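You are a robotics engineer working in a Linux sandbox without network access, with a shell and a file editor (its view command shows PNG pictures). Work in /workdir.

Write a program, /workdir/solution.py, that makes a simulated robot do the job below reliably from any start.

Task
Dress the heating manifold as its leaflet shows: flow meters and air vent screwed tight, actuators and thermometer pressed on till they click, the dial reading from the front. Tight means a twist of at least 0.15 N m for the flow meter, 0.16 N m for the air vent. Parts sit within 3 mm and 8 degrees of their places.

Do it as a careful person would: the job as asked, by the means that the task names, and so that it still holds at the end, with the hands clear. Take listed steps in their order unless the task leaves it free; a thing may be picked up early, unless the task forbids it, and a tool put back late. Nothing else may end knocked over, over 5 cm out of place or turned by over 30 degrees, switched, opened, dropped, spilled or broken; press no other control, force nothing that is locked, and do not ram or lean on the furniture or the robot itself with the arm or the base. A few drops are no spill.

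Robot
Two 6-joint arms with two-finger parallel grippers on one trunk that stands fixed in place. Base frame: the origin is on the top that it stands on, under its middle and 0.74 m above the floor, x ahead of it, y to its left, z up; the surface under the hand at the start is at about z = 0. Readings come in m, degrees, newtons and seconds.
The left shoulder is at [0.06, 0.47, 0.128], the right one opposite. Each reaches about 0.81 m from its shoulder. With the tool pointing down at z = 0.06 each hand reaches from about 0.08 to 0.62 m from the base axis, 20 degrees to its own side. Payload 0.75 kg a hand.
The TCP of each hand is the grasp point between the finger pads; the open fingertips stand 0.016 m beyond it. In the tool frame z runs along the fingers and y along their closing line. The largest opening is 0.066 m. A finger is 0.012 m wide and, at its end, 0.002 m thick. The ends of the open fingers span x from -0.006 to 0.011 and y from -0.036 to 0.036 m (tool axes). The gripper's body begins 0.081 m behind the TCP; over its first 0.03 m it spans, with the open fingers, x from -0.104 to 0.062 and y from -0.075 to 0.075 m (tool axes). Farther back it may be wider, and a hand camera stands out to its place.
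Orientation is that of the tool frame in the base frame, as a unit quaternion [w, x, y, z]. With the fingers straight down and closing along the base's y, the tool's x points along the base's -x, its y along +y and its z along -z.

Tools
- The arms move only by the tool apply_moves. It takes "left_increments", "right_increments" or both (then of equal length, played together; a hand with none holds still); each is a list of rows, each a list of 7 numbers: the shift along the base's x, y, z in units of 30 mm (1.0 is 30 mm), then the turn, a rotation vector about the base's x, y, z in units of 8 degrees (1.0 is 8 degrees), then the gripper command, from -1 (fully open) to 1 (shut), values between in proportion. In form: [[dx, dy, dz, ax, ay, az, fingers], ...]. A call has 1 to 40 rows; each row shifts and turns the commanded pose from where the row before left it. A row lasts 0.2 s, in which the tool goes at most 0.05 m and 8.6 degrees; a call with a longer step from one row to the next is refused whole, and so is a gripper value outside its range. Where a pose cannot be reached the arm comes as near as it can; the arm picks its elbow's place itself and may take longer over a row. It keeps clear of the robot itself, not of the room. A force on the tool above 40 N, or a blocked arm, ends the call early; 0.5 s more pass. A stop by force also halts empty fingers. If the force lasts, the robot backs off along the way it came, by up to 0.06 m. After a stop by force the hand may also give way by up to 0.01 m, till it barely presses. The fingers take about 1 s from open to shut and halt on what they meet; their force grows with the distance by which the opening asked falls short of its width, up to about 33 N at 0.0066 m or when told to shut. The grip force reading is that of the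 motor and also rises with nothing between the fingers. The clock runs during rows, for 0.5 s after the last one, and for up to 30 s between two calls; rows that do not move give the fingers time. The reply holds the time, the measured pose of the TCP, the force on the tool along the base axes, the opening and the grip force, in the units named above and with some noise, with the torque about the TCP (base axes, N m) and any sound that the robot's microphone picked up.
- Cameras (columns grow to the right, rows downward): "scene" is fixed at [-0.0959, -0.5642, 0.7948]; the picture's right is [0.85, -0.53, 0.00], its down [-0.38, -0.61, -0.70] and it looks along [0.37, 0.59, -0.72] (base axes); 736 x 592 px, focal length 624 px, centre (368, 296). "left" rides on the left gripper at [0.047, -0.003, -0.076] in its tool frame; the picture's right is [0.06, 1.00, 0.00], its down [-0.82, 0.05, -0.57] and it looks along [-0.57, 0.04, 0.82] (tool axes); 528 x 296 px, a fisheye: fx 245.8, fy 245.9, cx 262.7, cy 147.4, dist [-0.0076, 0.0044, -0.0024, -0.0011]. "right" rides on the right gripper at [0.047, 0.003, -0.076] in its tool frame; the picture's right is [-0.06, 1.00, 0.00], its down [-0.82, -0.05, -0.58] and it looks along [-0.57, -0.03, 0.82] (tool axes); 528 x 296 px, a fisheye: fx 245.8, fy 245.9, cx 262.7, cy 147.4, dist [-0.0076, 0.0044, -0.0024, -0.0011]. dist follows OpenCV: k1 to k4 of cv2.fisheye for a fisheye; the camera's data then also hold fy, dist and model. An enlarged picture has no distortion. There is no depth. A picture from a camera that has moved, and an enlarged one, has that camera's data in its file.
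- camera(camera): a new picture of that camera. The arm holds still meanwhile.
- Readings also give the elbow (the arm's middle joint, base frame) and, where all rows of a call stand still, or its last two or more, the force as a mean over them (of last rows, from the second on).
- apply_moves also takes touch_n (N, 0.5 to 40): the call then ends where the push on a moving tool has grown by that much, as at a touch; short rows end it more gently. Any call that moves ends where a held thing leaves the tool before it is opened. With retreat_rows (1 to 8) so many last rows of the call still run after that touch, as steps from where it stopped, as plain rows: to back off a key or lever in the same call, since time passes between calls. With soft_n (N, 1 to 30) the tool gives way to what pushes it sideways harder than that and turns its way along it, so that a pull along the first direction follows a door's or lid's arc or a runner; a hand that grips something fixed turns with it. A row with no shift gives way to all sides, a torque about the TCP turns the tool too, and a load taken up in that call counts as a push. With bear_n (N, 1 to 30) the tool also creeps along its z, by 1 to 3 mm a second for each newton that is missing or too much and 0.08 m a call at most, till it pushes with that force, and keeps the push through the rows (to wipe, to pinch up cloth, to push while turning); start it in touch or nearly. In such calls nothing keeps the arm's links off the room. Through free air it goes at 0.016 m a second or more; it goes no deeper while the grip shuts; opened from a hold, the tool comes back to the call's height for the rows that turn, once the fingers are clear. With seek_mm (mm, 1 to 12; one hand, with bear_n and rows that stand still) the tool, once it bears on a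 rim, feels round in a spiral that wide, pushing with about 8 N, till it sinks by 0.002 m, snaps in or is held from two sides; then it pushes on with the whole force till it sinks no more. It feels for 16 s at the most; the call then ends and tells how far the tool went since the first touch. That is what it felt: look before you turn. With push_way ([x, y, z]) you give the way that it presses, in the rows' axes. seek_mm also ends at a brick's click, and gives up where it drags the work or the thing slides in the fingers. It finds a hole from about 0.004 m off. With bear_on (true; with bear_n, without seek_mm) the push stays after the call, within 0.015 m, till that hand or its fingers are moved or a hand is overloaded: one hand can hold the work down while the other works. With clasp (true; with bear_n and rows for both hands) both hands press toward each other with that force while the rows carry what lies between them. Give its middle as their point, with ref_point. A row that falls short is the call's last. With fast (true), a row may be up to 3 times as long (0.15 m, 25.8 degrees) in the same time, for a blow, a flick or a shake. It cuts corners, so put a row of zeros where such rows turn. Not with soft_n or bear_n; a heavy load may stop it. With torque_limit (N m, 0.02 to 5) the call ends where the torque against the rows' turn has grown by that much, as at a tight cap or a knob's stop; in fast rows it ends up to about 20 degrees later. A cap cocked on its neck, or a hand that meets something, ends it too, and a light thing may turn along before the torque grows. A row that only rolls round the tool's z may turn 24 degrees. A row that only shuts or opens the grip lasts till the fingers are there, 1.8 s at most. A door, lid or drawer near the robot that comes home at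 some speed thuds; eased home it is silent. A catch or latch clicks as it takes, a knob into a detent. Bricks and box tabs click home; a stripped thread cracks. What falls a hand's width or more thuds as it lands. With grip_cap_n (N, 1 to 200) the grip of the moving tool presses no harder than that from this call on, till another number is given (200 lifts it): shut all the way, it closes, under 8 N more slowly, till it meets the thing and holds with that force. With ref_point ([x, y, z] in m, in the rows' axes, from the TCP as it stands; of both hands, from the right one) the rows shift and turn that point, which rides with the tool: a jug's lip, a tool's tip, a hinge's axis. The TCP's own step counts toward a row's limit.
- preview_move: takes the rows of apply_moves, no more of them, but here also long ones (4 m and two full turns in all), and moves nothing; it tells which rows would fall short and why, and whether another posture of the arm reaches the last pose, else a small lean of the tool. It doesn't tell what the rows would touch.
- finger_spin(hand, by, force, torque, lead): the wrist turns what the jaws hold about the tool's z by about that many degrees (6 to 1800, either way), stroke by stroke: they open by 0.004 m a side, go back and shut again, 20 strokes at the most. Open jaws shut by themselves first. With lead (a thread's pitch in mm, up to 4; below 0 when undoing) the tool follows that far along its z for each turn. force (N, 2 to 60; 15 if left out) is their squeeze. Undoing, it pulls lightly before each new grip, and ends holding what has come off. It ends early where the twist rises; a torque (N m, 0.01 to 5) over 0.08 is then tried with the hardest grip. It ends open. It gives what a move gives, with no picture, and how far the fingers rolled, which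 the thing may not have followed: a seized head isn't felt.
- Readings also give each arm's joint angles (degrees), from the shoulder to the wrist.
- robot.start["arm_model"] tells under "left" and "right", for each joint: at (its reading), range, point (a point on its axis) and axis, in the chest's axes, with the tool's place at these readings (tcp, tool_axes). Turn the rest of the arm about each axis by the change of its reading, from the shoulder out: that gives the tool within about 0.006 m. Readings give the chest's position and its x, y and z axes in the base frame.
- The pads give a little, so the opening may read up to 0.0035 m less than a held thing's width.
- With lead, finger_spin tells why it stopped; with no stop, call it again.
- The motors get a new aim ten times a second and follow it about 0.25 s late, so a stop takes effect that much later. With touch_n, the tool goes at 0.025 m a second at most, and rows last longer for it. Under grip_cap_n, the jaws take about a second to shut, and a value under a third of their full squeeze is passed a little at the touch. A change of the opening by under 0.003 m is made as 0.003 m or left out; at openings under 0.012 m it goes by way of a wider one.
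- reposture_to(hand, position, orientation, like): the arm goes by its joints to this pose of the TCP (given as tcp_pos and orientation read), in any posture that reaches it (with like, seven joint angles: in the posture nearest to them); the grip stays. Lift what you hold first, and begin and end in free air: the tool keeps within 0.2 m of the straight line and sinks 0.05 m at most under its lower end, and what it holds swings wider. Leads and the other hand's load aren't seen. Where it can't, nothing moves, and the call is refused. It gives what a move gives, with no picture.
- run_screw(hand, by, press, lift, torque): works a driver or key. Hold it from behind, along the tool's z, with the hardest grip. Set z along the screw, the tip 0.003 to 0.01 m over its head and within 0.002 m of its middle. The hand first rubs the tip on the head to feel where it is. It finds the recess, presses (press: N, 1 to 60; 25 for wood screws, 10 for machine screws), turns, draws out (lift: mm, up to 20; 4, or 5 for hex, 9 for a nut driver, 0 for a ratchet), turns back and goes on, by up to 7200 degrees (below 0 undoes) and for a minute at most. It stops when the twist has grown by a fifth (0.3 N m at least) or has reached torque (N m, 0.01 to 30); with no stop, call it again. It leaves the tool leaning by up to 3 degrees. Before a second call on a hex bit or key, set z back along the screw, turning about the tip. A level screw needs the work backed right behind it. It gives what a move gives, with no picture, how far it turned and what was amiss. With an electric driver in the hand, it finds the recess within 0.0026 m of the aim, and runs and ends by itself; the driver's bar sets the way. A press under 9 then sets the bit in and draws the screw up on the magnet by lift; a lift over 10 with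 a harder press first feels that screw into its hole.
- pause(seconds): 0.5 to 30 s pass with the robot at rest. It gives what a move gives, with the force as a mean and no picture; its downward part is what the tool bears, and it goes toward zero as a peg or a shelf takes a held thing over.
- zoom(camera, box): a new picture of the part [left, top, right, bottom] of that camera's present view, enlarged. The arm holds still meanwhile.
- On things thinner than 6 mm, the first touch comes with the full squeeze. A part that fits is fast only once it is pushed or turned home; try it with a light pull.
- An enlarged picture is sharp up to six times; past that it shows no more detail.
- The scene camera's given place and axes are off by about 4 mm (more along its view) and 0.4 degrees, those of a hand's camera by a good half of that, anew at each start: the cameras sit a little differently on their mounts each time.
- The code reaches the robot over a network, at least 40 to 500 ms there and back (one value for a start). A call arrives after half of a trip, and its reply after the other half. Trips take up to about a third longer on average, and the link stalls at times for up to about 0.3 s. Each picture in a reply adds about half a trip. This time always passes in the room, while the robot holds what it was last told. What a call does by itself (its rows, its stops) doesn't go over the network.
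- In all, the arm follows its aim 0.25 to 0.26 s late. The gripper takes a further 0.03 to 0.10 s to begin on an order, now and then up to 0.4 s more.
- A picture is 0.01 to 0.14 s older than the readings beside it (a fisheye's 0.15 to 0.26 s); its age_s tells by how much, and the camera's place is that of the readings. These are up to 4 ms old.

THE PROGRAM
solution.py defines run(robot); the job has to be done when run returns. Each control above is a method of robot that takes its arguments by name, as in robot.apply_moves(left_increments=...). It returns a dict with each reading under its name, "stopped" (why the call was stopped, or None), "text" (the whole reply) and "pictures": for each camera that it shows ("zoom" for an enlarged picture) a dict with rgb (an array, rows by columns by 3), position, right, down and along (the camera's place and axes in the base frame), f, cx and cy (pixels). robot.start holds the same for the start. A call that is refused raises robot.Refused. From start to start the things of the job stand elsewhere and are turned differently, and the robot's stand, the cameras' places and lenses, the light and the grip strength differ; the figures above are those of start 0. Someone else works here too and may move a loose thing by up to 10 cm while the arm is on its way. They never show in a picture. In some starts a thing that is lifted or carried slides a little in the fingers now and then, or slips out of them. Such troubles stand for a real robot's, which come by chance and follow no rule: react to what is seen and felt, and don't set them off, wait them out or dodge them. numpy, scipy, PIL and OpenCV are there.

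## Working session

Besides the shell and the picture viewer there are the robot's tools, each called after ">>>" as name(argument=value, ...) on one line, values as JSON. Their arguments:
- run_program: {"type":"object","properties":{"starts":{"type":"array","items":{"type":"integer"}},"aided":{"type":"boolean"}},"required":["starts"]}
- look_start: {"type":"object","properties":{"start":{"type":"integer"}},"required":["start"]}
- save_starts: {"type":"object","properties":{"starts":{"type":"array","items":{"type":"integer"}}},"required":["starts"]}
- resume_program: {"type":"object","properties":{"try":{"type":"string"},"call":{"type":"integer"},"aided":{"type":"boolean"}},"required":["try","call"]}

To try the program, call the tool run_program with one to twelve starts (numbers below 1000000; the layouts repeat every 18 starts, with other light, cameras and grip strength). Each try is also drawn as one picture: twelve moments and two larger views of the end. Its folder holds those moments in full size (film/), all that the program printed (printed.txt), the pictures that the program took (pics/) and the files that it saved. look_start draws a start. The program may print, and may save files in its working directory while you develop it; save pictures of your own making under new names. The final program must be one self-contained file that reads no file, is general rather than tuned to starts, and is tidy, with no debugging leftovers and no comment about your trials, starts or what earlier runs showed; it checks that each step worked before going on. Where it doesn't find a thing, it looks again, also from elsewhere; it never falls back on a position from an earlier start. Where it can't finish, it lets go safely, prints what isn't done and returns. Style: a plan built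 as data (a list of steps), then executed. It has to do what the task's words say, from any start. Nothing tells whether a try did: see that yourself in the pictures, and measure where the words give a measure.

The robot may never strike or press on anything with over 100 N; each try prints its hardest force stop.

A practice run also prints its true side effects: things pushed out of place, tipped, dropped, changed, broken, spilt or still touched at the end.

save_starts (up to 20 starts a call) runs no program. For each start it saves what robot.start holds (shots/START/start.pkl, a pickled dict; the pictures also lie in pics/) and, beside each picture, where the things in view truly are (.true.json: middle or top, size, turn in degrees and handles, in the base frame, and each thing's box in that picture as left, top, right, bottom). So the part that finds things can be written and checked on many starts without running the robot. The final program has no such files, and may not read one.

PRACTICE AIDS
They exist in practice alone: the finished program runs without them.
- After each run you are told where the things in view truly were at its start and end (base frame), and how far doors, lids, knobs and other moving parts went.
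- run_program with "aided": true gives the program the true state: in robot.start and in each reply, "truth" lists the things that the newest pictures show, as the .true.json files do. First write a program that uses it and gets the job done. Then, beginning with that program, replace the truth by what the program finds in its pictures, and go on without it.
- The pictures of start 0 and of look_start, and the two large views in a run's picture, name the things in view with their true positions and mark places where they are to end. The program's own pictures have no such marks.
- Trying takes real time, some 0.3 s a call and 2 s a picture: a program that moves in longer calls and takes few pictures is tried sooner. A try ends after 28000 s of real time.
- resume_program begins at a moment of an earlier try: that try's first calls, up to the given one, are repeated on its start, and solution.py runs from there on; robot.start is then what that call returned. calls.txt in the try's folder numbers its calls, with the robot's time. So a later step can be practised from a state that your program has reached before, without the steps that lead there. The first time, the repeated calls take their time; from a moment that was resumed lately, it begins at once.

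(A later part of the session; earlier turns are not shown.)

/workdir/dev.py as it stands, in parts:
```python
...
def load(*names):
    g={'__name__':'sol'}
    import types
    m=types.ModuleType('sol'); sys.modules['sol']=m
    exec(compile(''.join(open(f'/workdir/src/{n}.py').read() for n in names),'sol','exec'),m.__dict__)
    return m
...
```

```bash
cd /workdir; cat src/a_head.py src/b_kin.py src/c_fit.py
```

```text
"""Dress the floor heating manifold as its leaflet shows."""
from dataclasses import dataclass, field

import cv2
import numpy as np
from scipy.spatial.transform import Rotation

MM = 0.001
UP = np.array([0.0, 0.0, 1.0])


# ---------------------------------------------------------------- geometry

def unit(v):
    v = np.asarray(v, float)
    return v / (np.linalg.norm(v, axis=-1, keepdims=True) + 1e-12)


def turn(axis, degrees):
    return Rotation.from_rotvec(unit(axis) * np.radians(degrees)).as_matrix()


def turn_vector(rotation):
    return Rotation.from_matrix(rotation).as_rotvec(degrees=True)


def turn_between(a, b):
    """The shortest rotation that takes direction a to direction b."""
    return turn(np.cross(a, b), angle_between(a, b))


def angle_between(a, b):
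    return np.degrees(np.arctan2(np.linalg.norm(np.cross(a, b)), np.dot(a, b)))


def heading(v):
    return np.degrees(np.arctan2(v[1], v[0]))


def wrap(degrees):
    return (degrees + 180.0) % 360.0 - 180.0


def pose(position=(0, 0, 0), rotation=np.eye(3)):
    matrix = np.eye(4)
    matrix[:3, :3], matrix[:3, 3] = rotation, position
    return matrix


def inverse(matrix):
    return pose(-matrix[:3, :3].T @ matrix[:3, 3], matrix[:3, :3].T)


def carry(matrix, points):
    return np.asarray(points, float) @ matrix[:3, :3].T + matrix[:3, 3]


def shifted(matrix, shift):
    return pose(matrix[:3, 3] + shift, matrix[:3, :3])


def turned(matrix, rotation, about):
    return pose(about + rotation @ (matrix[:3, 3] - about), rotation @ matrix[:3, :3])


# ---------------------------------------------------------------- kinematics

UPPER_ARM, UPPER_BEND, FOREARM, HAND = 0.3059, 11.31, 0.3, 0.2
AXIS_Y = np.array([0.0, 1.0, 0.0])
DOWN = np.diag([-1.0, 1.0, -1.0])
JOINT_LOW = np.array([-172.0, -100.0, 24.0, -172.0, -100.0, -172.0])
JOINT_HIGH = np.array([172.0, 68.0, 172.0, 172.0, 123.0, 172.0])


def forward(shoulder, joints):
    """Tool pose for the joints: waist, shoulder, elbow, forearm roll, wrist pitch and tool roll."""
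    waist, lift, elbow, twist, pitch, roll = joints
    upper, fore = np.radians([lift + UPPER_BEND, lift + elbow])
    reach = [UPPER_ARM * np.sin(upper) + FOREARM * np.sin(fore), 0, UPPER_ARM * np.cos(upper) + FOREARM * np.cos(fore)]
    rotation = (Rotation.from_euler("ZY", [waist, lift + elbow], degrees=True)
                * Rotation.from_euler("ZYZ", [twist, pitch, roll], degrees=True)).as_matrix()
    return pose(shoulder + turn(UP, waist) @ reach + HAND * rotation[:, 2], rotation)


def backward(shoulder, tool, near=np.zeros(6)):
    """Joints for a tool pose, the roll nearest to near's; the elbow is straight where the arm is too short."""
    wrist = tool[:3, 3] - HAND * tool[:3, 2] - shoulder
    span = np.linalg.norm(wrist)
    bend = np.arccos(np.clip((span ** 2 - UPPER_ARM ** 2 - FOREARM ** 2) / (2 * UPPER_ARM * FOREARM), -1, 1))
    upper = (np.arctan2(np.hypot(*wrist[:2]), wrist[2])
             - np.arctan2(FOREARM * np.sin(bend), UPPER_ARM + FOREARM * np.cos(bend)))
    waist, lift, elbow = heading(wrist), np.degrees(upper) - UPPER_BEND, np.degrees(bend) + UPPER_BEND
    rest = Rotation.from_euler("ZY", [waist, lift + elbow], degrees=True).as_matrix().T @ tool[:3, :3]
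    twist, roll = heading(rest[:, 2]), heading([-rest[2, 0], rest[2, 1]])
    pitch = angle_between(rest[:, 2], UP)
    return np.array([waist, lift, elbow, twist, pitch, near[5] + wrap(roll - near[5])])


# ---------------------------------------------------------------- pictures and edge fitting

BRASS, RED, BLUE, STEEL, DARK, WHITE, ANY = range(7)


class View:
    """A picture, its camera, and one map for each colour cue."""

    def __init__(self, picture):
        self.rgb = np.asarray(picture["rgb"])
        self.height, self.width = self.rgb.shape[:2]
        self.f, self.centre = float(picture["f"]), np.array([picture["cx"], picture["cy"]]) - 0.5
        self.fisheye = picture.get("model") == "fisheye"
        self.dist = np.asarray(picture.get("dist", np.zeros(4)), float)
        axes = np.column_stack([picture["right"], picture["down"], picture["along"]])
        self.pose = pose(picture["position"], Rotation.from_matrix(axes).as_matrix())
        self.hidden = np.zeros((self.height, self.width), bool)
        self.colour = cv2.GaussianBlur(self.rgb.astype(np.float32), (0, 0), 0.7)
        r, g, b = cv2.split(self.colour)
        light = np.log(0.3 * r + 0.55 * g + 0.15 * b + 20)
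        self.cues = np.stack([
            (g - b) / (g + b + 20) / 0.35, (r - g) / (r + g + 20) / 0.35, (b - r) / (b + r + 20) / 0.35,
            (b - 0.5 * (r + g)) / (b + 0.5 * (r + g) + 20) / 0.15, -light / 0.6,
            np.log(b + 20) / 0.45, light / 0.45])

    def bend(self, theta):
        return theta * (1 + sum(k * theta ** (2 * i + 2) for i, k in enumerate(self.dist)))

    def pixel(self, points):
        """Pixels of points given in the camera's frame."""
        points = np.asarray(points, float)
        flat, depth = points[..., :2], points[..., 2:]
        if not self.fisheye:
            return self.centre + self.f * flat / np.maximum(depth, 1e-4)
        theta = np.minimum(np.arctan2(np.linalg.norm(flat, axis=-1, keepdims=True), depth), 1.45)
        return self.centre + self.f * self.bend(theta) * unit(flat)

    def ray(self, pixels):
        """Unit rays in the camera's frame."""
        flat = (np.asarray(pixels, float) - self.centre) / self.f
        if not self.fisheye:
            return unit(np.concatenate([flat, np.ones_like(flat[..., :1])], -1))
        bent = theta = np.linalg.norm(flat, axis=-1, keepdims=True)
        for _ in range(5):
            theta = theta + bent - self.bend(np.minimum(theta, 1.45))
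        return np.concatenate([np.sin(theta) * unit(flat), np.cos(theta)], -1)

    def shows(self, pixels, margin=3):
        u, v = np.moveaxis(np.rint(pixels).astype(int), -1, 0)
        inside = (u >= margin) & (u < self.width - margin) & (v >= margin) & (v < self.height - margin)
        return inside & ~self.hidden[np.clip(v, 0, self.height - 1), np.clip(u, 0, self.width - 1)]

    def read(self, cues, pixels):
        """Each row of pixels, read from the map of that row's cue."""
        spots = np.clip(pixels, 0, [self.width - 1, self.height - 1]).astype(np.float32)
        spots[..., 1] += (cues * self.height)[:, None]
        return cv2.remap(self.cues.reshape(-1, self.width), spots, None, cv2.INTER_LINEAR)


@dataclass
class Outline:
    """Points on a shape's visible edges, with the edges' directions, outward normals and colour cues."""
    points: np.ndarray
    along: np.ndarray
    out: np.ndarray
    cues: np.ndarray

    def only(self, keep):
        return Outline(self.points[keep], self.along[keep], self.out[keep], self.cues[keep])

    def in_picture(self, view, placed):
        """Pixels and outward normals in a view, with the shape placed in the camera's frame."""
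        spot = view.pixel(carry(placed, self.points))
        along = unit(view.pixel(carry(placed, self.points + 1e-4 * self.along)) - spot)
        normal = along[:, ::-1] * [1, -1]
        out = view.pixel(carry(placed, self.points + 1e-4 * self.out)) - spot
        return spot, normal * np.where(np.sum(normal * out, 1) < 0, -1, 1)[:, None]


class Shape:
    """A thing made of cylinders and boxes (given in mm), which knows its edges as seen from anywhere."""

    def __init__(self, spacing):
        self.spacing, self.rods, self.rims, self.solids = spacing, [], [], []

    def rod(self, start, end, radius, cue, sparse=1.0, corner=(0, 0, 0)):
        """The two flanks of a round bar; as a box's edge it only outlines on the side of its corner."""
        count = max(2, round(np.linalg.norm(np.subtract(end, start)) / (self.spacing * sparse)))
        steps = (np.arange(count)[:, None] + 0.5) / count
        points = np.asarray(start) + steps * np.subtract(end, start)
        self.rods += [[*p * MM, *unit(np.subtract(end, start)), radius * MM, cue, *corner] for p in points]

    def rim(self, xy, z, radius, cue, side=0, inward=False):
        """A level circle; side +1 or -1 keeps the part that outlines a top or a bottom, 0 all of it."""
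        count = max(10, round(2 * np.pi * radius / self.spacing))
        for a in np.arange(count) * 2 * np.pi / count:
            c, s = np.cos(a), np.sin(a)
            self.rims.append([(xy[0] + radius * c) * MM, (xy[1] + radius * s) * MM, z * MM, c, s,
                              cue, side, -1 if inward else 1])

    def cylinder(self, xy, z0, z1, radius, cue=None):
        self.solids.append(np.array([*xy, (z0 + z1) / 2, radius, 0, (z1 - z0) / 2]) * MM)
        if cue is not None:
            self.rod((*xy, z0), (*xy, z1), radius, cue)

    def box(self, middle, size, cue=None, rounding=0.0, sparse=1.0):
        middle, half = np.asarray(middle, float), np.asarray(size, float) / 2
        self.solids.append(np.array([*middle, *(half - 0.3 * rounding)]) * MM)
        for axis in range(3) if cue is not None else ():
            for a, b in ((1, 1), (1, -1), (-1, 1), (-1, -1)):
                start, end = (np.roll([way, a, b], axis) * (half - rounding) for way in (-1, 1))
                if half[axis] - rounding > 2:
                    self.rod(middle + start, middle + end, rounding, cue, sparse, np.roll([0, a, b], axis))

    def hides(self, eye, points):
        """Whether a solid lies between the eye and each point."""
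        solids = np.array(self.solids)[:, None]
        start, half = eye - solids[..., :3], np.maximum(solids[..., 3:] - 0.2 * MM, 0)
        ray = np.where(np.abs(points - eye) < 1e-9, 1e-9, points - eye)[None]
        a, b = (-half - start) / ray, (half - start) / ray
        enter, leave = np.minimum(a, b), np.maximum(a, b)
        flat = np.sum(ray[..., :2] ** 2, -1)
        closest = -np.sum(start[..., :2] * ray[..., :2], -1) / flat
        chord = closest ** 2 - (np.sum(start[..., :2] ** 2, -1) - half[..., 0] ** 2) / flat
        chord = np.sign(chord) * np.sqrt(np.abs(chord))
        is_round = solids[..., 4] == 0
        first = np.maximum(np.where(is_round, closest - chord, enter[..., :2].max(-1)), enter[..., 2])
        last = np.minimum(np.where(is_round, closest + chord, leave[..., :2].min(-1)), leave[..., 2])
        return ((first < last) & (first < 1) & (last > 0)).any(0)

    def edges(self, eye):
        """All candidate edge points, and which of them show from the eye."""
        rods, rims = np.array(self.rods).reshape(-1, 11), np.array(self.rims).reshape(-1, 8)
        along, radius = rods[:, 3:6], rods[:, 6:7]
        sight = eye - rods[:, :3]
        sight = sight - along * np.sum(sight * along, 1, keepdims=True)
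        share = np.minimum(radius / np.linalg.norm(sight, axis=1, keepdims=True), 1)
        outs = [share * unit(sight) + way * np.sqrt(1 - share ** 2) * np.cross(along, unit(sight))
                for way in (1, -1)]
        radial = np.column_stack([rims[:, 3:5], np.zeros(len(rims))])
        sight = unit(eye - rims[:, :3])
        facing = np.sum(sight * radial, 1) > 0
        outlines = (rims[:, 6] == 0) | (facing != (rims[:, 6] * sight[:, 2] > 0))
        outline = Outline(
            np.vstack([rods[:, :3] + radius * outs[0], rods[:, :3] + radius * outs[1], rims[:, :3]]),
            np.vstack([along, along, np.cross(UP, radial)]), np.vstack([*outs, radial * rims[:, 7:]]),
            np.concatenate([rods[:, 7], rods[:, 7], rims[:, 5]]).astype(int))
        beside = np.vstack([*outs, np.zeros_like(radial)]) * 0.6 * MM
        shown = np.concatenate([(out * rods[:, 8:] >= 0).all(1) for out in outs] + [outlines])
        return outline, shown & ~self.hides(eye, outline.points + beside)

    def outline(self, view, placed, blockers=()):
        """The edges that a view shows; blockers are (shape, pose) pairs in the camera's frame."""
        outline, shown = self.edges(inverse(placed)[:3, 3])
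        points = carry(placed, outline.points)
        shown &= (points[:, 2] > 0.01) & view.shows(view.pixel(points))
        for shape, where in blockers:
            shown &= ~shape.hides(inverse(where)[:3, 3], carry(inverse(where), points))
        return outline.only(shown)


def edge_strength(view, cues, spots, normals, offsets, width=1.0):
    """How well each point, moved along its normal by each offset, lies on an edge of its cue (0 to 1)."""
    line = spots[:, None] + offsets[None, :, None] * normals[:, None]
    across, along = width * normals[:, None], normals[:, None, ::-1] * [1, -1]
    step = sum(view.read(cues, line - across + k * along) - view.read(cues, line + across + k * along)
               for k in (-1.5, 0, 1.5)) / 3
    step = np.where((cues == ANY)[:, None], np.abs(step), np.maximum(step, 0))
    return step / (step + 0.4)


def centre_on_edges(view, spots, normals):
    """Move points to where the colour itself changes fastest; the cues put an edge toward its darker side."""
    offsets = np.arange(-2.5, 2.6, 0.5)
    line = (spots[:, None] + offsets[None, :, None] * normals[:, None]).astype(np.float32)
    colours = cv2.remap(view.colour, line, None, cv2.INTER_LINEAR, borderMode=cv2.BORDER_REPLICATE)
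    change = np.sum((colours[:, 2:] - colours[:, :-2]) ** 2, -1)
    weights = change ** 2 * np.exp(-0.5 * (offsets[1:-1] / 1.5) ** 2) + 1e-6
    return spots + normals * (weights @ offsets[1:-1] / weights.sum(1))[:, None]


def match_edges(view, outline, placed, reach):
    """For each outline point the nearest good edge: its pixel, normal and weight."""
    spots, normals = outline.in_picture(view, placed)
    pitch = max(0.5, reach / 8)
    offsets = np.arange(-np.ceil(2.2 * reach / pitch) - 1, np.ceil(2.2 * reach / pitch) + 1.5) * pitch
    strength = edge_strength(view, outline.cues, spots, normals, offsets, max(1.0, pitch))
    before, here, after = strength[:, :-2], strength[:, 1:-1], strength[:, 2:]
    merit = np.where((here >= before) & (here > after), here, 0) * np.exp(-0.5 * (offsets[1:-1] / reach) ** 2)
    best = (np.arange(len(spots)), merit.argmax(1))
    curve = np.minimum(before[best] - 2 * here[best] + after[best], -1e-6)
    offset = offsets[1:-1][best[1]] + pitch * np.clip(0.5 * (before[best] - after[best]) / curve, -0.5, 0.5)
    found = spots + offset[:, None] * normals
    if reach <= 2:
        found = centre_on_edges(view, found, normals)
    return found, normals, np.where((merit[best] > 0) & view.shows(found), here[best] ** 2, 0)


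@dataclass
class Fit:
    """A shape's pose in a camera's frame, the share of its edges that were found, and their number."""
    placed: np.ndarray
    support: float = 0.0
    count: int = 0
    information: np.ndarray = field(default_factory=lambda: np.zeros((6, 6)))


def nudge(placed, step):
    return placed @ pose(step[:3], Rotation.from_rotvec(step[3:]).as_matrix())


def difference(placed, other):
    """The step that nudges placed onto other."""
    relative = inverse(placed) @ other
    return np.concatenate([relative[:3, 3], Rotation.from_matrix(relative[:3, :3]).as_rotvec()])


def fit_shape(view, shape, placed, prior, reaches=(6, 4, 3, 2, 1.5, 1.2), blockers=()):
    """Move a shape onto the picture's edges. prior(pose) gives residuals, in standard deviations."""
    basis = np.eye(6) * 1e-5
    for reach in reaches:
        outline = shape.outline(view, placed, blockers)
        if len(outline.cues) < 12:
            return Fit(placed)
        found, normals, weights = match_edges(view, outline, placed, reach)

        def residuals(at):
            return np.concatenate([np.sum((view.pixel(carry(at, outline.points)) - found) * normals, 1), prior(at)])

        base = residuals(placed)
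        slopes = np.column_stack([(residuals(nudge(placed, d)) - base) / 1e-5 for d in basis])
        step, count = np.zeros(6), len(weights)
        for _ in range(5):
            miss = (base + slopes @ step)[:count]
            trust = np.ones(len(base))
            trust[:count] = weights / (1 + (miss / (0.5 * reach)) ** 2) / max(1.0, 0.5 * reach) ** 2
            information = slopes.T @ (trust[:, None] * slopes)
            step = -np.linalg.solve(information + np.eye(6), slopes.T @ (trust * base))
        placed = nudge(placed, step)
    near = np.abs((base + slopes @ step)[:count]) < max(1.2, reach)
    return Fit(placed, float(np.mean(near & (weights > 0.04))), count, information)


def best_shifts(view, outline, placed, span, pitch, keep=1):
    """Slide an outline over the picture; gives (score, pixel shift) for the best few places."""
    spots, normals = outline.in_picture(view, placed)
    grid = np.arange(-np.ceil(span / pitch), np.ceil(span / pitch) + 1) * pitch
    shifts = np.stack(np.meshgrid(grid, grid), -1).reshape(-1, 2)
    moved, across = spots[:, None] + shifts[None], max(1.0, pitch) * normals[:, None]
    step = view.read(outline.cues, moved - across) - view.read(outline.cues, moved + across)
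    step = np.where((outline.cues == ANY)[:, None], 0.5 * np.abs(step), np.maximum(step, 0))
    shown = view.shows(moved)
    scores = (np.sum(shown * step / (step + 0.4), 0) / (0.7 * shown.sum(0) + 0.3 * len(spots))).astype(np.float32)
    square = scores.reshape(len(grid), -1)
    peaks = np.flatnonzero(square >= cv2.dilate(square, np.ones((5, 5), np.uint8)))
    return [(scores[i], shifts[i]) for i in peaks[np.argsort(-scores[peaks])][:keep]]


def search_shape(view, shape, guesses, span, prior, blockers=(), pitch=3.0, tries=3):
    """Fit a shape from the best starts within span pixels of any of the guessed poses."""
    starts = []
    for guess in guesses:
        outline = shape.outline(view, guess, blockers)
        if len(outline.cues) < 12:
            continue
        outline = outline.only(np.unique(np.linspace(0, len(outline.cues) - 1, 240).astype(int)))
        middle = np.median(view.pixel(carry(guess, outline.points)), 0)
        for score, shift in best_shifts(view, outline, guess, span, pitch, keep=2):
            swing = turn_between(view.ray(middle), view.ray(middle + shift))
            starts.append((score, turned(guess, swing, np.zeros(3))))
    starts.sort(key=lambda start: -start[0])
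    fits = [fit_shape(view, shape, placed, prior, blockers=blockers) for _, placed in starts[:tries]]
    return max(fits, key=lambda fit: fit.support * fit.count ** 0.25, default=Fit(guesses[0]))
```

```bash
cd /workdir; cat src/d_arm.py src/e_parts.py src/f_rig.py
```

```text
# ---------------------------------------------------------------- the arms

STIFFNESS = np.array([3.3, 3.3, 3.4, 0.88, 1.9, 0.4])          # N m for each degree
FRICTION = np.array([[-0.15, -2.4, -1.55, -0.12, -0.3, -0.02], [0.15, 1.2, 1.2, 0.12, 0.3, 0.02]])
OPENING = 66 * MM
# How far off an arm may be: joint zeros (degrees), its foot (m), its camera's place (m) and axes (rad).
ARM_DOUBT = np.array([1.5, 1.0, 1.0, 3.0, 2.0, 2.0, *[2.5 * MM] * 6, *[0.005] * 3])


class Setback(Exception):
    """A step did not go as it should."""


class Arm:
    """One arm: its readings, where its tool truly is, and moves that make up for the joints' friction."""

    def __init__(self, rig, name, start):
        self.rig, self.name = rig, name
        self.signs = np.array([-1, 1, 1, -1, 1, -1]) if name == "left" else np.ones(6)
        self.errors = np.zeros(len(ARM_DOUBT))
        self.fingers = -1.0
        self.shoulder = np.array(start["arm_model"][name]["point"][1]) + start["chest position"]
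        self.read(start)
        self.mount = inverse(self.reading) @ View(start["pictures"][name]).pose

    def read(self, reply):
        w, x, y, z = reply[self.name + "_orientation"]
        self.reading = pose(reply[self.name + "_tcp_pos"], Rotation.from_quat([x, y, z, w]).as_matrix())
        self.joints = np.array(reply[self.name + "_joint angles"])[[0, 1, 3, 4, 5, 6]] * self.signs
        self.joints = backward(self.shoulder, self.reading, self.joints)
        self.width = reply[self.name + "_width"]
        self.squeeze = reply[self.name + "_finger_force"]
        self.force = np.array(reply[self.name + "_wrist_force"])
        self.moment = np.array(reply[self.name + "_moment"])

    @property
    def tool(self):
        return self.true_tool(self.errors)

    @property
    def camera(self):
        return self.tool @ self.true_mount(self.errors)

    def true_tool(self, errors):
        return forward(self.shoulder + errors[6:9], self.joints + errors[:6])

    def true_mount(self, errors):
        return nudge(self.mount, errors[9:])

    def joints_for(self, tool, near=None):
        """The joint readings at which the tool truly has this pose; None if it can't."""
        near = self.joints if near is None else near
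        joints = backward(self.shoulder + self.errors[6:9], tool, near + self.errors[:6])
        joints = joints - self.errors[:6]
        joints[5] = wrap(joints[5])
        return joints if (JOINT_LOW < joints).all() and (joints < JOINT_HIGH).all() else None

    def torques(self):
        """What each motor gives beyond holding the arm up."""
        wrench = np.concatenate([self.force, self.moment])
        here = forward(self.shoulder, self.joints) @ pose((0, 0, -HAND))
        slopes = []
        for step in np.eye(6) * 0.01:
            there = forward(self.shoulder, self.joints + step) @ pose((0, 0, -HAND))
            slopes.append(np.concatenate([np.degrees(there[:3, 3] - here[:3, 3]),
                                          turn_vector(there[:3, :3] @ here[:3, :3].T)]) / 0.01)
        return -np.array(slopes) @ wrench

    def path(self, waypoints, step):
        """Joint readings along straight lines of the wrist through the waypoints."""
        path = [self.joints]
        for tool in waypoints:
            start, end = path[-1], self.joints_for(tool, path[-1])
            if end is None:
                raise Setback(f"the {self.name} arm can't reach {tool[:3, 3].round(3)}")
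            a, b = (forward(self.shoulder, joints) @ pose((0, 0, -HAND)) for joints in (start, end))
            swing = np.abs(end - start)[3:].max() / 5 + abs(end[0] - start[0]) / 12
            count = int(np.ceil(max(np.linalg.norm(b[:3, 3] - a[:3, 3]) / step, swing, 1)))
            for share in np.arange(1, count) / count:
                joints = start + share * (end - start)
                wrist = pose(a[:3, 3] + share * (b[:3, 3] - a[:3, 3]), forward(self.shoulder, joints)[:3, :3])
                path.append(backward(self.shoulder, wrist @ pose((0, 0, HAND)), joints))
            path.append(end)
        return path

    def rows(self, path, relax=True):
        """Rows along a joint path, each joint's command leading it by what its friction takes."""
        lead = self.torques() / STIFFNESS
        commands = [forward(self.shoulder, path[0] + lead)]
        for before, after in zip(path, path[1:]):
            moves = np.abs(after - before) > 0.03
            friction = np.where(after > before, FRICTION[1], FRICTION[0])
            lead = np.where(moves, friction / STIFFNESS, lead)
            commands.append(forward(self.shoulder, after + lead))
        return [row for a, b in zip(commands, commands[1:]) for row in self.rows_between(a, b)]

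    def rows_between(self, a, b):
        shift, swing = b[:3, 3] - a[:3, 3], turn_vector(b[:3, :3] @ a[:3, :3].T)
        count = int(np.ceil(max(np.linalg.norm(shift) / 0.048, np.linalg.norm(swing) / 8.4, 1)))
        return [[*shift / count / 0.03, *swing / count / 8, self.fingers]] * count

    def still(self, count=2):
        return [[0, 0, 0, 0, 0, 0, self.fingers]] * count

    def play(self, rows, **options):
        """Run rows, in as many calls as they need; gives the last reply."""
        for first in range(0, len(rows), 40):
            some = [[float(x) for x in row] for row in rows[first:first + 40]]
            reply = self.rig.call("apply_moves", **{self.name + "_increments": some}, **options)
            if reply["stopped"]:
                break
        return reply

    def move(self, *waypoints, step=0.04, **options):
        return self.play(self.rows(self.path(waypoints, step)) + self.still(), **options)

    def miss(self, tool):
        """How far the tool is from a pose, with a degree counted as a millimetre."""
        here = self.tool
        return max(np.linalg.norm(tool[:3, 3] - here[:3, 3]),
                   np.linalg.norm(turn_vector(tool[:3, :3] @ here[:3, :3].T)) * MM)

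    def settle(self, tool, within=0.8 * MM, tries=4):
        for _ in range(tries):
            if self.miss(tool) < within:
                break
            self.move(tool, step=0.01)

    def open_to(self, width, **options):
        self.fingers = float(np.clip(1 - 2 * width / OPENING, -1, 1))
        return self.play(self.still(2), **options)


# ---------------------------------------------------------------- the kit (mm)

BOARD_TOP = 9 * MM
PORT_X, END_X, RED_Y, BLUE_Y = (-65, -5, 55), 118.1, 50, -45
BAR_TOP, BOSS_TOP, VALVE_TOP, POCKET_TOP = 78.7, 93, 95, 103


def manifold_shape():
    """Origin under the plate's middle, the ball valves toward -x, the red bar toward +y."""
    shape = Shape(2.0)
    shape.box((0, 0, 4.7), (328.2, 168.2, 3), STEEL, 0.3, 2)
    for y, cue in ((RED_Y, RED), (BLUE_Y, BLUE)):
        shape.box((15, y, BAR_TOP - 16.7), (249.4, 33.4, 33.4), BRASS, 4.5, 2)
        shape.box((-136.9, y, BAR_TOP + 7.4), (42.8, 11.1, 8.2), cue, 2)
        shape.box((-134, y, BAR_TOP - 16), (48, 30, 30))
        shape.box((144, y, BAR_TOP - 16), (10, 28, 28))
    for x in (*PORT_X, END_X):
        shape.cylinder((x, RED_Y), BAR_TOP, BOSS_TOP, 12.3, ANY)
        shape.rim((x, RED_Y), BOSS_TOP - 0.3, 12.3, ANY)
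        shape.rim((x, RED_Y), BOSS_TOP, 7.6, ANY)
    for x in PORT_X:
        shape.cylinder((x, BLUE_Y), BAR_TOP, BAR_TOP + 5, 16)
        shape.cylinder((x, BLUE_Y), BAR_TOP + 5, VALVE_TOP - 1, 13.3, ANY)
        shape.rim((x, BLUE_Y), VALVE_TOP - 1, 13.3, ANY, 1)
        shape.rim((x, BLUE_Y), VALVE_TOP, 12, ANY)
        shape.cylinder((x, BLUE_Y), VALVE_TOP, VALVE_TOP + 5.2, 1.9, STEEL)
        shape.rim((x, BLUE_Y), VALVE_TOP + 5.2, 1.9, STEEL, 1)
    shape.cylinder((END_X, BLUE_Y), BAR_TOP, POCKET_TOP, 8.8, ANY)
    shape.rim((END_X, BLUE_Y), POCKET_TOP - 0.4, 8.8, ANY)
    shape.rim((END_X, BLUE_Y), POCKET_TOP, 4.5, ANY)
    for x in (-103, 82):
        shape.box((x, 2.5, 27), (10, 145, 42))
    return shape


# ---------------------------------------------------------------- the hand as its own camera sees it (mm)

FINGER_EDGE = np.array([(11.88, 11.3, -4), (8.72, 0.13, 15.9), (-1.37, -0.15, 14.96), (-17.86, 4.51, -30)])
FINGER_PATCHES = (
    np.array([(8.7, 0.1, 15.9), (-1.4, -0.15, 15), (-28, 7.3, -57), (-10, 10, -85), (20, 65, -80), (19.5, 38, -52)]),
    np.array([(20, 10, -38), (21.5, 19, -37), (21.5, 35, -37), (19, 45, -39), (5, 62, -55), (-5, 12, -60)]))
WIDE_BOX = (114, 0, 414, 200)


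class Fingers:
    """The edges of both fingers near their tips, in the tool's frame."""

    def __init__(self, width):
        self.width = width

    def corners(self, points):
        return [(points * MM + [0, self.width / 2, 0]) * [1, side, 1] for side in (1, -1)]

    def outline(self, view, placed, blockers=()):
        points, along, out = [], [], []
        for corners in self.corners(FINGER_EDGE):
            for start, end, count in zip(corners, corners[1:], (14, 5, 24)):
                line = np.linspace(start, end, count + 2)[1:-1]
                points += list(line)
                along += [unit(end - start)] * count
                out += list(unit(line - corners.mean(0)))
        outline = Outline(np.array(points), np.array(along), np.array(out), np.full(len(points), DARK))
        return outline.only(view.shows(view.pixel(carry(placed, outline.points))))

    def hide(self, view, placed):
        mask = np.zeros(view.hidden.shape, np.uint8)
        for corners in (corners for patch in FINGER_PATCHES for corners in self.corners(patch)):
            border = np.concatenate([np.linspace(a, b, 12) for a, b in zip(corners, np.roll(corners, -1, 0))])
            cv2.fillPoly(mask, [np.clip(view.pixel(carry(placed, border)), -3000, 3000).astype(np.int32)], 1)
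        view.hidden |= cv2.dilate(mask, np.ones((7, 7), np.uint8)) > 0


# ---------------------------------------------------------------- the robot and what it believes

def gaussian_prior(placed, covariance):
    whiten = np.linalg.inv(np.linalg.cholesky(covariance))
    return lambda at: whiten @ difference(placed, at)


class Rig:
    """Both arms, and a Kalman filter over their errors and the manifold's place (x, y, heading)."""

    def __init__(self, robot):
        self.robot = robot
        self.arms = self.left, self.right = [Arm(self, name, robot.start) for name in ("left", "right")]
        count = len(ARM_DOUBT)
        self.slots = {self.left: slice(0, count), self.right: slice(count, 2 * count)}
        self.doubt = np.concatenate([ARM_DOUBT, ARM_DOUBT, [10 * MM, 10 * MM, 2.0]])
        self.state, self.covariance = np.zeros(len(self.doubt)), np.diag(self.doubt ** 2)
        for arm in self.arms:
            arm.errors = self.state[self.slots[arm]]

    def call(self, control, **arguments):
        reply = getattr(self.robot, control)(**arguments)
        for arm in self.arms if "left_tcp_pos" in reply else ():
            arm.read(reply)
        return reply

    def picture(self, camera, box=None):
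        reply = self.call("camera", camera=camera) if box is None else self.call(
            "zoom", camera=camera, box=[int(edge) for edge in box])
        return View(reply["pictures"][camera if box is None else "zoom"])

    def look(self, arm, box=WIDE_BOX):
        """A picture from a hand, with the fingers masked."""
        view = self.picture(arm.name, box)
        view.pose = arm.camera
        Fingers(arm.width).hide(view, inverse(arm.true_mount(arm.errors)))
        return view

    def manifold(self, state=None):
        x, y, degrees = (self.state if state is None else state)[-3:]
        return pose((x, y, BOARD_TOP), turn(UP, degrees))

    def loosen_manifold(self, shift, degrees):
        self.covariance[-3:, -3:] += np.diag([shift, shift, degrees]) ** 2

    def learn(self, view, shape, predict, jitter, enough, blockers=()):
        """Fit a shape whose pose in the view predict(state) gives, and update the filter if it is seen."""
        expected = predict(self.state)
        slopes = np.column_stack([difference(expected, predict(self.state + 0.01 * step)) / (0.01 * size)
                                  for step, size in zip(np.diag(self.doubt), self.doubt)])
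        spread = (slopes @ (self.covariance + np.diag(jitter * self.doubt) ** 2) @ slopes.T
                  + np.diag([0.3 * MM] * 3 + [0.001] * 3) ** 2)
        prior = gaussian_prior(expected, spread)
        fit = fit_shape(view, shape, expected, prior, blockers=blockers)
        if fit.support < 0.8:
            guesses = [turned(expected, turn(UP, degrees), np.zeros(3)) for degrees in (-3, 0, 3)]
            found = search_shape(view, shape, guesses, 0.13 * view.f, prior, blockers)
            fit = max(fit, found, key=lambda each: each.support * each.count ** 0.25)
        if fit.support > enough:
            gain = self.covariance @ slopes.T @ np.linalg.inv(spread)
            self.state += gain @ difference(expected, fit.placed)
            self.covariance -= gain @ (spread - np.linalg.inv(fit.information)) @ gain.T
        return fit

    def learn_mount(self, arm):
        slot = self.slots[arm]
        return self.learn(self.picture(arm.name, WIDE_BOX), Fingers(arm.width),
                          lambda state: inverse(arm.true_mount(state[slot])), 0.05, 0.6)

    def learn_manifold(self, arm, view, shape, blockers=()):
        slot = self.slots[arm]

        def predict(state):
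            return inverse(arm.true_tool(state[slot]) @ arm.true_mount(state[slot])) @ self.manifold(state)

        fit = self.learn(view, shape, predict, 0.1, 0.6, blockers)
        view.pose = arm.camera
        return fit
```

```bash
cd /workdir; cat src/t_rig.py src/t5.py dev.py tmp/show.py tmp/ruler.py
```

```text
import pickle
np.set_printoptions(suppress=True, precision=1, linewidth=200)
class TRig(Rig):
    def __init__(self, robot):
        self.log=[]; self.tag=None; self.last=robot.start; super().__init__(robot)
    def call(self,name,**kw):
        r=super().call(name,**kw); self.last=r
        self.log.append(dict(call=name,kw=kw,r=r,state={a.name:dict(joints=a.joints,tool=a.tool,camera=a.camera,width=a.width,tau=a.torques()) for a in self.arms},manifold=self.manifold(),tag=self.tag))
        return r
    def save(self): pickle.dump(dict(log=self.log,start=self.robot.start,state=self.state,cov=self.covariance,mounts=[a.mount for a in self.arms]),open('log.pkl','wb'))
    def restore(self,d):
        L=pickle.load(open('/workdir/runs/'+d+'/log.pkl','rb')); self.state[:]=L['state']; self.covariance=L['cov']
        for a,m in zip(self.arms,L['mounts']): a.mount=m
def tilted(arm,point,tilt=0,roll=0):
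    h=heading(np.asarray(point)-arm.shoulder)
    return pose(point,turn(UP,h+roll)@turn(AXIS_Y,-tilt)@DOWN)
def truth(r,name): return [t for t in r['truth'] if t['name']==name]
def extra(r): return ' | '.join(l for l in r['text'].split('\n') if not l.startswith(('left_','right_','time_s','chest','left joints','right joints')))[:600]
def home(a): a.move(tilted(a,a.shoulder*[1,1,0]+[0.26,0,0.25]))
MAN=manifold_shape()
def calibrate(rig,arms):
    M=truth(rig.robot.start,'heating manifold')[0]; C=np.array([*M['centre'][:2],0.09])
    rig.state[-3:]=[*M['centre'][:2],M['yaw']]; rig.covariance[-3:,-3:]=np.diag([.0004,.0004,.3])**2
    for a in rig.arms: home(a)
    for a in arms:
        d=unit((C-a.shoulder)*[1,1,0]); f=rig.learn_mount(a); s=[f.support]
        for back,z,tilt,roll,side in [(0.25,0.25,25,0,0),(0.08,0.19,0,50,-0.07),(0.03,0.2,15,0,0)]:
            p=C-back*d+side*np.cross(UP,d); p[2]=z
            a.move(tilted(a,p,tilt,roll)); s.append(rig.learn_manifold(a,rig.look(a),MAN).support)
        print(a.name,np.array(s)*100,a.errors[:6],a.errors[6:12]*1000); home(a)
def pick(rig,a,p,width,yaw,up=0.08):
    G=pose(p,turn(UP,yaw)@DOWN)
    a.move(shifted(G,[0,0,0.1])); a.open_to(min(0.066,width+0.022)); a.settle(shifted(G,[0,0,0.1])); rig.look(a)
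    a.move(shifted(G,[0,0,0.03])); a.settle(shifted(G,[0,0,0.03])); rig.look(a)
    a.move(G,step=0.01); rig.look(a); a.open_to(0); print('held',a.width,end=' '); 
    a.move(shifted(a.tool,[0,0,up]),step=0.015); rig.look(a); return G
def show(rig,a,b,tilt=0):
    s=np.sign(a.shoulder[1])
    a.move(shifted(a.tool,[0,0,0.24-a.tool[2,3]]))
    H=pose([0.33,0.06*s,0.24],turn(UP,-60*s)@DOWN); a.move(H)
    V=pose([0.33,-0.05*s,0.235],turn(UP,90*s)@turn(AXIS_Y,-60)@DOWN); b.move(shifted(V,[0,-0.1*s,0.03]),V)
    for T in (H,pose([0.33,0.06*s,0.24],turn(UP,-90*s)@turn(AXIS_Y,-55)@DOWN)):
        a.move(T); v=rig.look(b,None); c=v.pixel(carry(inverse(v.pose),carry(a.tool,[0,0,0.008]))); rig.look(b,[c[0]-55,c[1]-55,c[0]+55,c[1]+55])
    b.move(shifted(V,[0,-0.1*s,0.03])); home(b); a.move(H)
def putback(rig,a,G):
    a.move(shifted(G,[0,0,0.18]),shifted(G,[0,0,0.025])); a.settle(shifted(G,[0,0,0.025])); a.move(G,step=0.008); a.open_to(a.width+0.016); a.move(shifted(G,[0,0,0.12])); a.open_to(0.066); home(a)
def run(robot):
    rig=TRig(robot); a,b=rig.right,rig.left
    try:
        calibrate(rig,rig.arms)
        st=robot.start
        for arm,oth,name,k,z,w,yaw in ((a,b,'air vent',0,0.062,0.034,90),(a,b,'dial thermometer',0,0.050,0.041,90),(b,a,'actuator',1,0.050,0.042,0),(b,a,'adapter ring',0,0.0185,0.038,-90)):
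            rig.tag=name; t=truth(st,name)[k]
            G=pick(rig,arm,[*t['centre'][:2],z],w,yaw); show(rig,arm,oth); putback(rig,arm,G)
        rig.tag='push'
        a.open_to(0); P=pose([0.235,-0.06,0.075],turn(UP,90)@DOWN)
        a.move(shifted(P,[0,0,0.12]),P); print(a.force)
        for k in range(8):
            a.move(shifted(P,[0.012+0.005*k,0,0]),step=0.005) if k==0 else a.play([[0.005/0.03,0,0,0,0,0,1]]+a.still())
            print(a.tool[:3,3]*1000,a.force,truth(rig.last,'heating manifold')[0]['centre'] if truth(rig.last,'heating manifold') else rig.picture('scene') and None,rig.last['stopped'])
            if np.linalg.norm(a.force)>28: break
        a.move(P,shifted(P,[0,0,0.15])); home(a)
    finally: rig.save()
import sys, json, pickle, glob, time, os
import numpy as np, cv2
from PIL import Image
np.set_printoptions(suppress=True, precision=2, linewidth=200)
def load(*names):
    g={'__name__':'sol'}
    import types
    m=types.ModuleType('sol'); sys.modules['sol']=m
    exec(compile(''.join(open(f'/workdir/src/{n}.py').read() for n in names),'sol','exec'),m.__dict__)
    return m
def pic(png):
    d=json.load(open(png[:-4]+'.json')); d['rgb']=np.array(Image.open(png).convert('RGB')); return d
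COL=[(255,0,255),(0,255,255),(255,255,0),(0,255,0),(255,128,0),(255,0,0),(0,80,255)]
def draw(view,items,scale=2,img=None):
    if img is None:
        img=view.rgb.copy(); img[view.hidden]=img[view.hidden]//2+np.array([0,40,60],np.uint8)
        img=cv2.resize(img,None,fx=scale,fy=scale,interpolation=cv2.INTER_CUBIC)
    for it in items:
        shape,placed=it[:2]
        o=shape.outline(view,placed,it[2] if len(it)>2 else ())
        if len(o.cues)==0: continue
        s,n=o.in_picture(view,placed)
        for p,c in zip(s,o.cues):
            cv2.circle(img,tuple(int(round(x*16)) for x in (p+0.5)*scale-0.5),16,COL[c%7],-1,cv2.LINE_AA,4)
    return img
def sheet(imgs,out,cols=3,labels=None):
    h=max(i.shape[0] for i in imgs); w=max(i.shape[1] for i in imgs); rows=(len(imgs)+cols-1)//cols
    W=np.zeros((rows*h,cols*w,3),np.uint8)
    for k,i in enumerate(imgs):
        i=np.ascontiguousarray(i)
        if labels: cv2.putText(i,str(labels[k]),(3,14),0,0.45,(0,0,0),3); cv2.putText(i,str(labels[k]),(3,14),0,0.45,(0,255,255),1)
        W[k//cols*h:k//cols*h+i.shape[0],k%cols*w:k%cols*w+i.shape[1]]=i
    Image.fromarray(W).save(out)
import sys; sys.path.insert(0,'/workdir')
from dev import *
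L=pickle.load(open(glob.glob('/workdir/runs/'+sys.argv[1]+'*')[0]+'/log.pkl','rb'))
sel=eval('lambda e,i:'+sys.argv[2]); sc=float(sys.argv[3]); ims=[];lab=[]
for i,e in enumerate(L['log']):
    if e['call'] in('zoom','camera') and sel(e,i):
        im=list(e['r']['pictures'].values())[0]['rgb']; ims.append(cv2.resize(im,None,fx=sc,fy=sc,interpolation=cv2.INTER_AREA)); lab.append(f"{i} {e['tag']}")
sheet(ims,'/workdir/tmp/a.png',int(sys.argv[4]),lab)
# render a picture rectified onto the vertical plane through a part's axis, with a mm grid
import sys; sys.path.insert(0,'/workdir')
from dev import *
S=load('a_head','b_kin','c_fit','d_arm','e_parts','f_rig'); globals().update({k:v for k,v in S.__dict__.items() if not k.startswith('__')})
def ruler(v,foot,axis=UP,z=(-10,80),w=28,s=8):
    side=unit(np.cross(axis,v.pose[:3,3]-foot)); X,Z=np.meshgrid(np.arange(-w,w,1/s),np.arange(z[1],z[0],-1/s))
    P=foot+(X[...,None]*side+Z[...,None]*axis)*MM
    im=cv2.remap(v.rgb,v.pixel(carry(inverse(v.pose),P)).astype(np.float32),None,cv2.INTER_CUBIC)
    for k in range(z[0],z[1],5):
        y=int((z[1]-k)*s); cv2.line(im,(0,y),(25 if k%10 else 45,y),(0,255,255)); 
        if k%10==0: cv2.putText(im,str(k),(0,y-2),0,.45,(0,255,0)); im[y%len(im),::6]=(0,255,255)
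    for k in range(-25,26,5): im[::6 if k%10==0 else 16,int((w+k)*s)]=(0,255,255)
    return im
if __name__=='__main__':
    L=pickle.load(open('runs/010_start12/log.pkl','rb')); ims=[]
    for e in L['log'][-3:-1]:
        v=View(e['r']['pictures']['zoom']); v.pose=e['state']['left']['camera']; T=e['state']['right']['tool']
        ims.append(ruler(v,np.array([0.302,-0.150,0.209-0.0345])))
    ims.append(ruler(View(L['log'][-3]['r']['pictures']['zoom']).__class__(L['log'][-3]['r']['pictures']['zoom']),np.array([0.395,-0.35,0.014])))
    v=View(L['log'][-3]['r']['pictures']['zoom']); v.pose=L['log'][-3]['state']['left']['camera']; ims[-1]=ruler(v,np.array([0.395,-0.29,0.014]))
    sheet(ims,'tmp/a.png',3)
```

View /workdir/tmp/layouts.png

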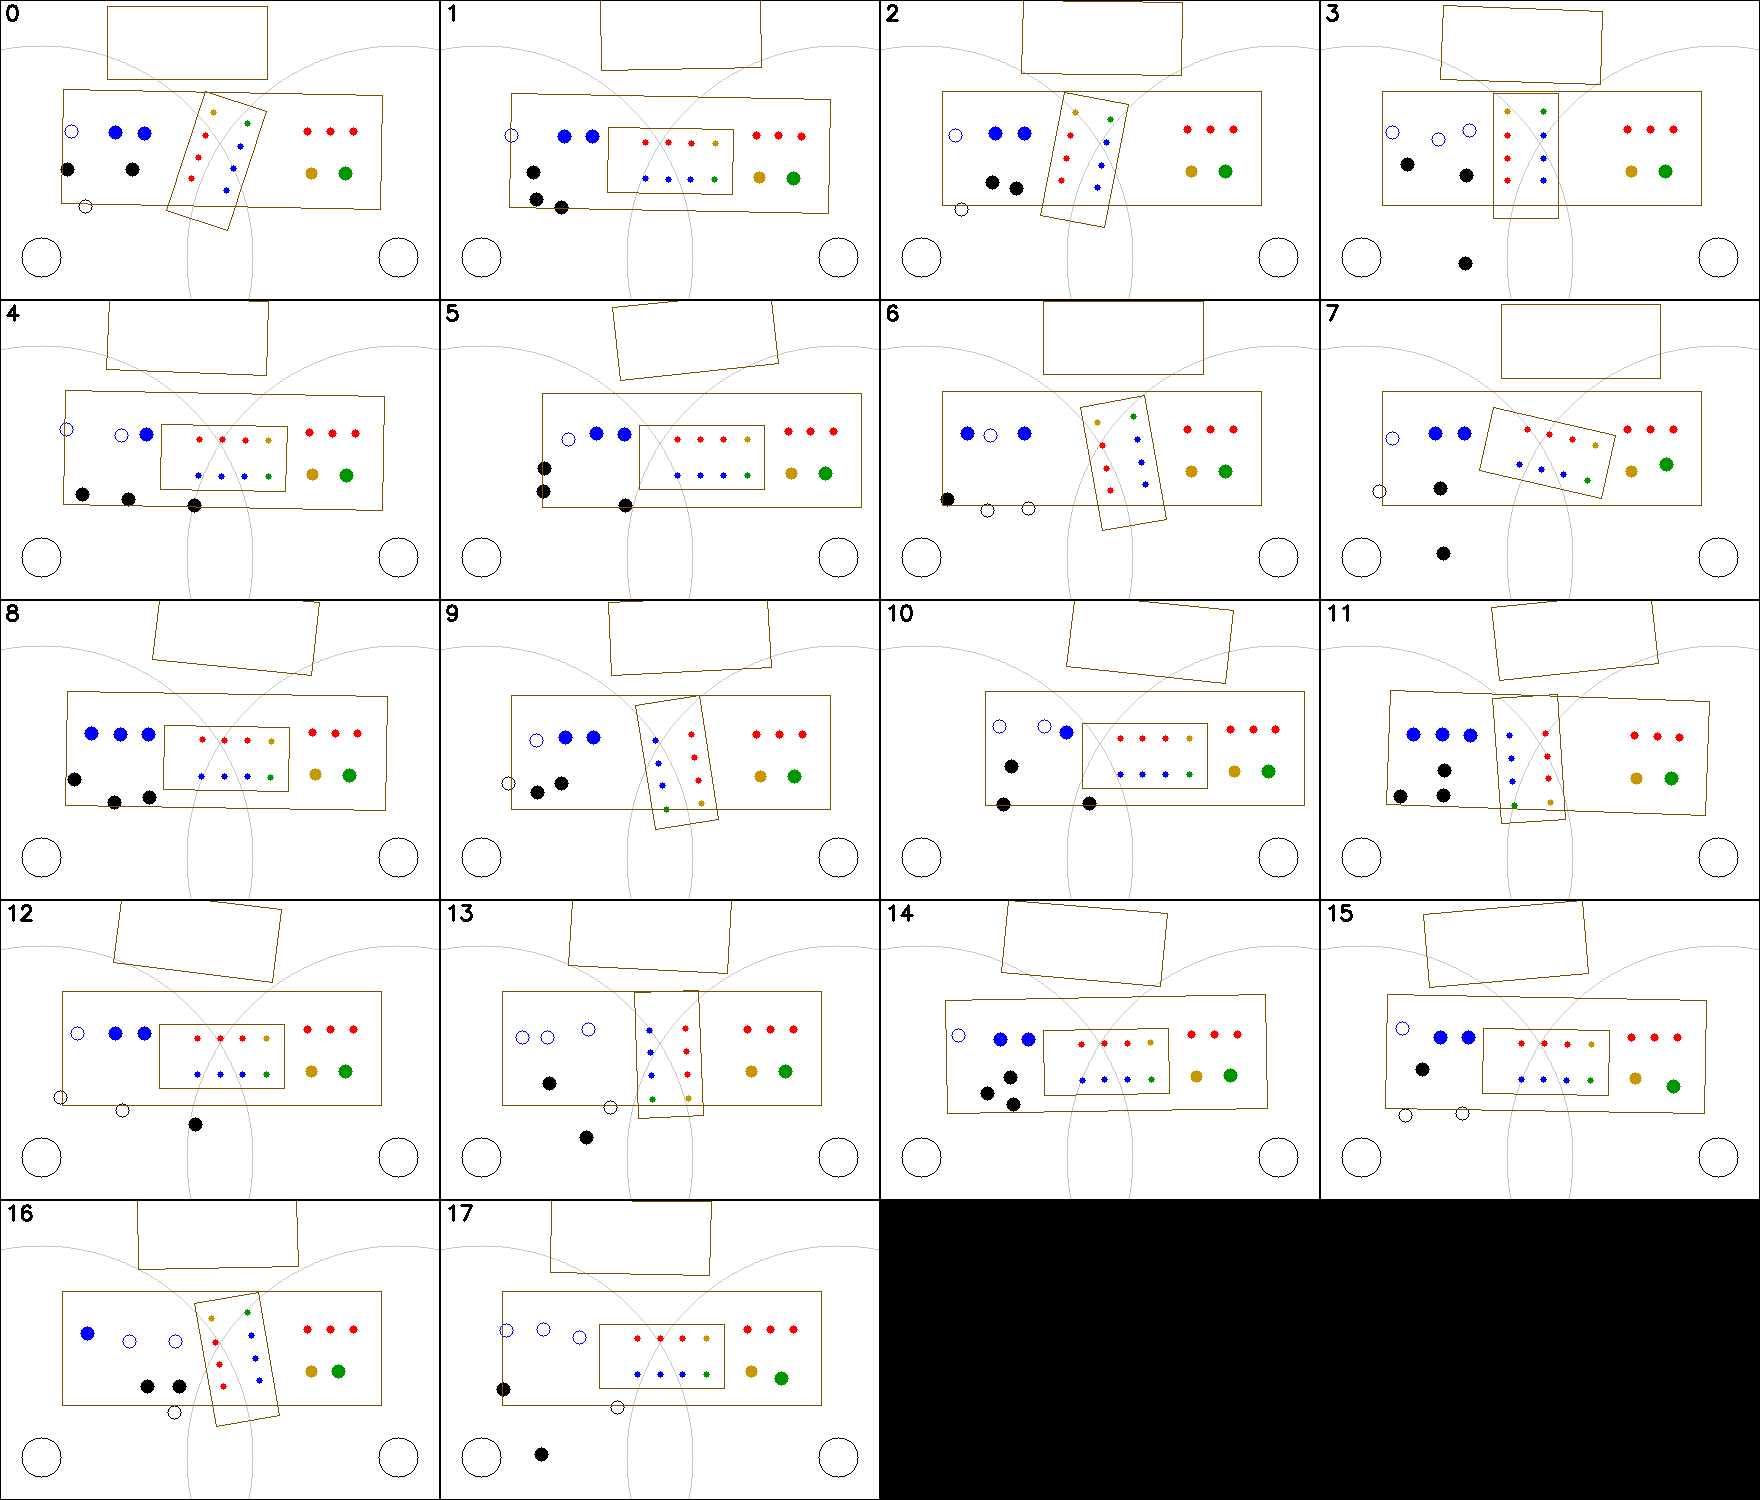

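View /workdir/start0/pics/000_scene.png

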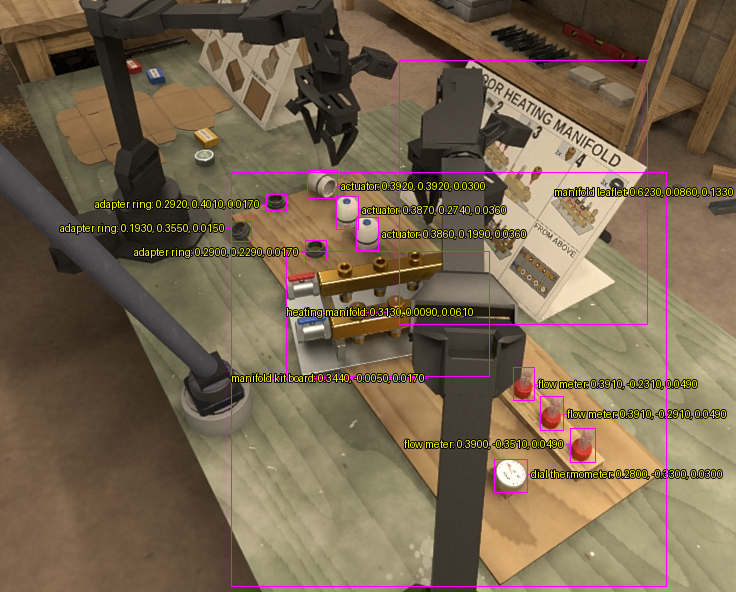

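```bash
cd /workdir; ls runs; ls shots/0 shots/0/pics; python3 -c "
import json,glob
for f in glob.glob('shots/0/pics/*scene*.true.json'):
    d=json.load(open(f))
    for t in (d if isinstance(d,list) else d.get('things',d)): print(t)
"
```

```text
002_start11
003_start11
004_start0
005_start8
006_start8
007_start12
007_start3
007_start6
008_start11
008_start8
009_start12
009_start9
010_start12
011_start12
shots/0:
pics
start.pkl

shots/0/pics:
000_left.json
000_left.png
000_left.true.json
000_right.json
000_right.png
000_right.true.json
000_scene.json
000_scene.png
000_scene.true.json
{'name': 'heating manifold', 'centre': [0.313, 0.009, 0.061], 'size': [0.33, 0.17, 0.103], 'yaw': -18.0, 'tilt': 0, 'foot_top_z': [0.009, 0.112], 'box': [286, 251, 489, 376]}
{'name': 'adapter ring', 'centre': [0.292, 0.401, 0.017], 'size': [0.038, 0.038, 0.015], 'yaw': -63.0, 'tilt': 0, 'foot_top_z': [0.009, 0.024], 'box': [266, 194, 286, 210]}
{'name': 'adapter ring', 'centre': [0.29, 0.229, 0.017], 'size': [0.038, 0.038, 0.015], 'yaw': -40.0, 'tilt': 0, 'foot_top_z': [0.009, 0.024], 'box': [305, 240, 326, 259]}
{'name': 'adapter ring', 'centre': [0.193, 0.355, 0.015], 'size': [0.038, 0.038, 0.015], 'yaw': -178.0, 'tilt': 26, 'foot_top_z': [0.0, 0.03], 'box': [231, 221, 251, 241]}
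{'name': 'actuator', 'centre': [0.392, 0.392, 0.03], 'size': [0.042, 0.042, 0.054], 'yaw': 131.0, 'tilt': 90, 'foot_top_z': [0.009, 0.051], 'box': [307, 170, 337, 198]}
{'name': 'actuator', 'centre': [0.387, 0.274, 0.036], 'size': [0.042, 0.042, 0.054], 'yaw': -91.0, 'tilt': 0, 'foot_top_z': [0.009, 0.063], 'box': [336, 196, 358, 229]}
{'name': 'actuator', 'centre': [0.386, 0.199, 0.036], 'size': [0.042, 0.042, 0.054], 'yaw': -91.0, 'tilt': 0, 'foot_top_z': [0.009, 0.063], 'box': [356, 217, 378, 250]}
{'name': 'flow meter', 'centre': [0.391, -0.231, 0.049], 'size': [0.026, 0.026, 0.069], 'yaw': -91.0, 'tilt': 0, 'foot_top_z': [0.014, 0.083], 'box': [513, 367, 534, 400]}
{'name': 'flow meter', 'centre': [0.391, -0.291, 0.049], 'size': [0.026, 0.026, 0.069], 'yaw': -91.0, 'tilt': 0, 'foot_top_z': [0.014, 0.083], 'box': [540, 396, 563, 430]}
{'name': 'flow meter', 'centre': [0.39, -0.351, 0.049], 'size': [0.026, 0.026, 0.069], 'yaw': -91.0, 'tilt': 0, 'foot_top_z': [0.014, 0.083], 'box': [570, 428, 595, 462]}
{'name': 'air vent', 'centre': [0.281, -0.24, 0.046], 'size': [0.034, 0.034, 0.064], 'yaw': -91.0, 'tilt': 0, 'foot_top_z': [0.014, 0.078]}
{'name': 'dial thermometer', 'centre': [0.28, -0.33, 0.03], 'size': [0.041, 0.041, 0.034], 'yaw': -91.0, 'tilt': 0, 'foot_top_z': [0.013, 0.047], 'box': [494, 459, 527, 492]}
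{'name': 'manifold kit board', 'centre': [0.344, -0.005, 0.017], 'size': [0.84, 0.3, 0.033], 'yaw': -91.0, 'tilt': 0, 'foot_top_z': [0.0, 0.033], 'box': [231, 172, 666, 586]}
{'name': 'manifold leaflet', 'centre': [0.623, 0.086, 0.133], 'size': [0.42, 0.193, 0.265], 'yaw': -90.0, 'tilt': 0, 'foot_top_z': [0.0, 0.265], 'box': [399, 60, 647, 324]}
```

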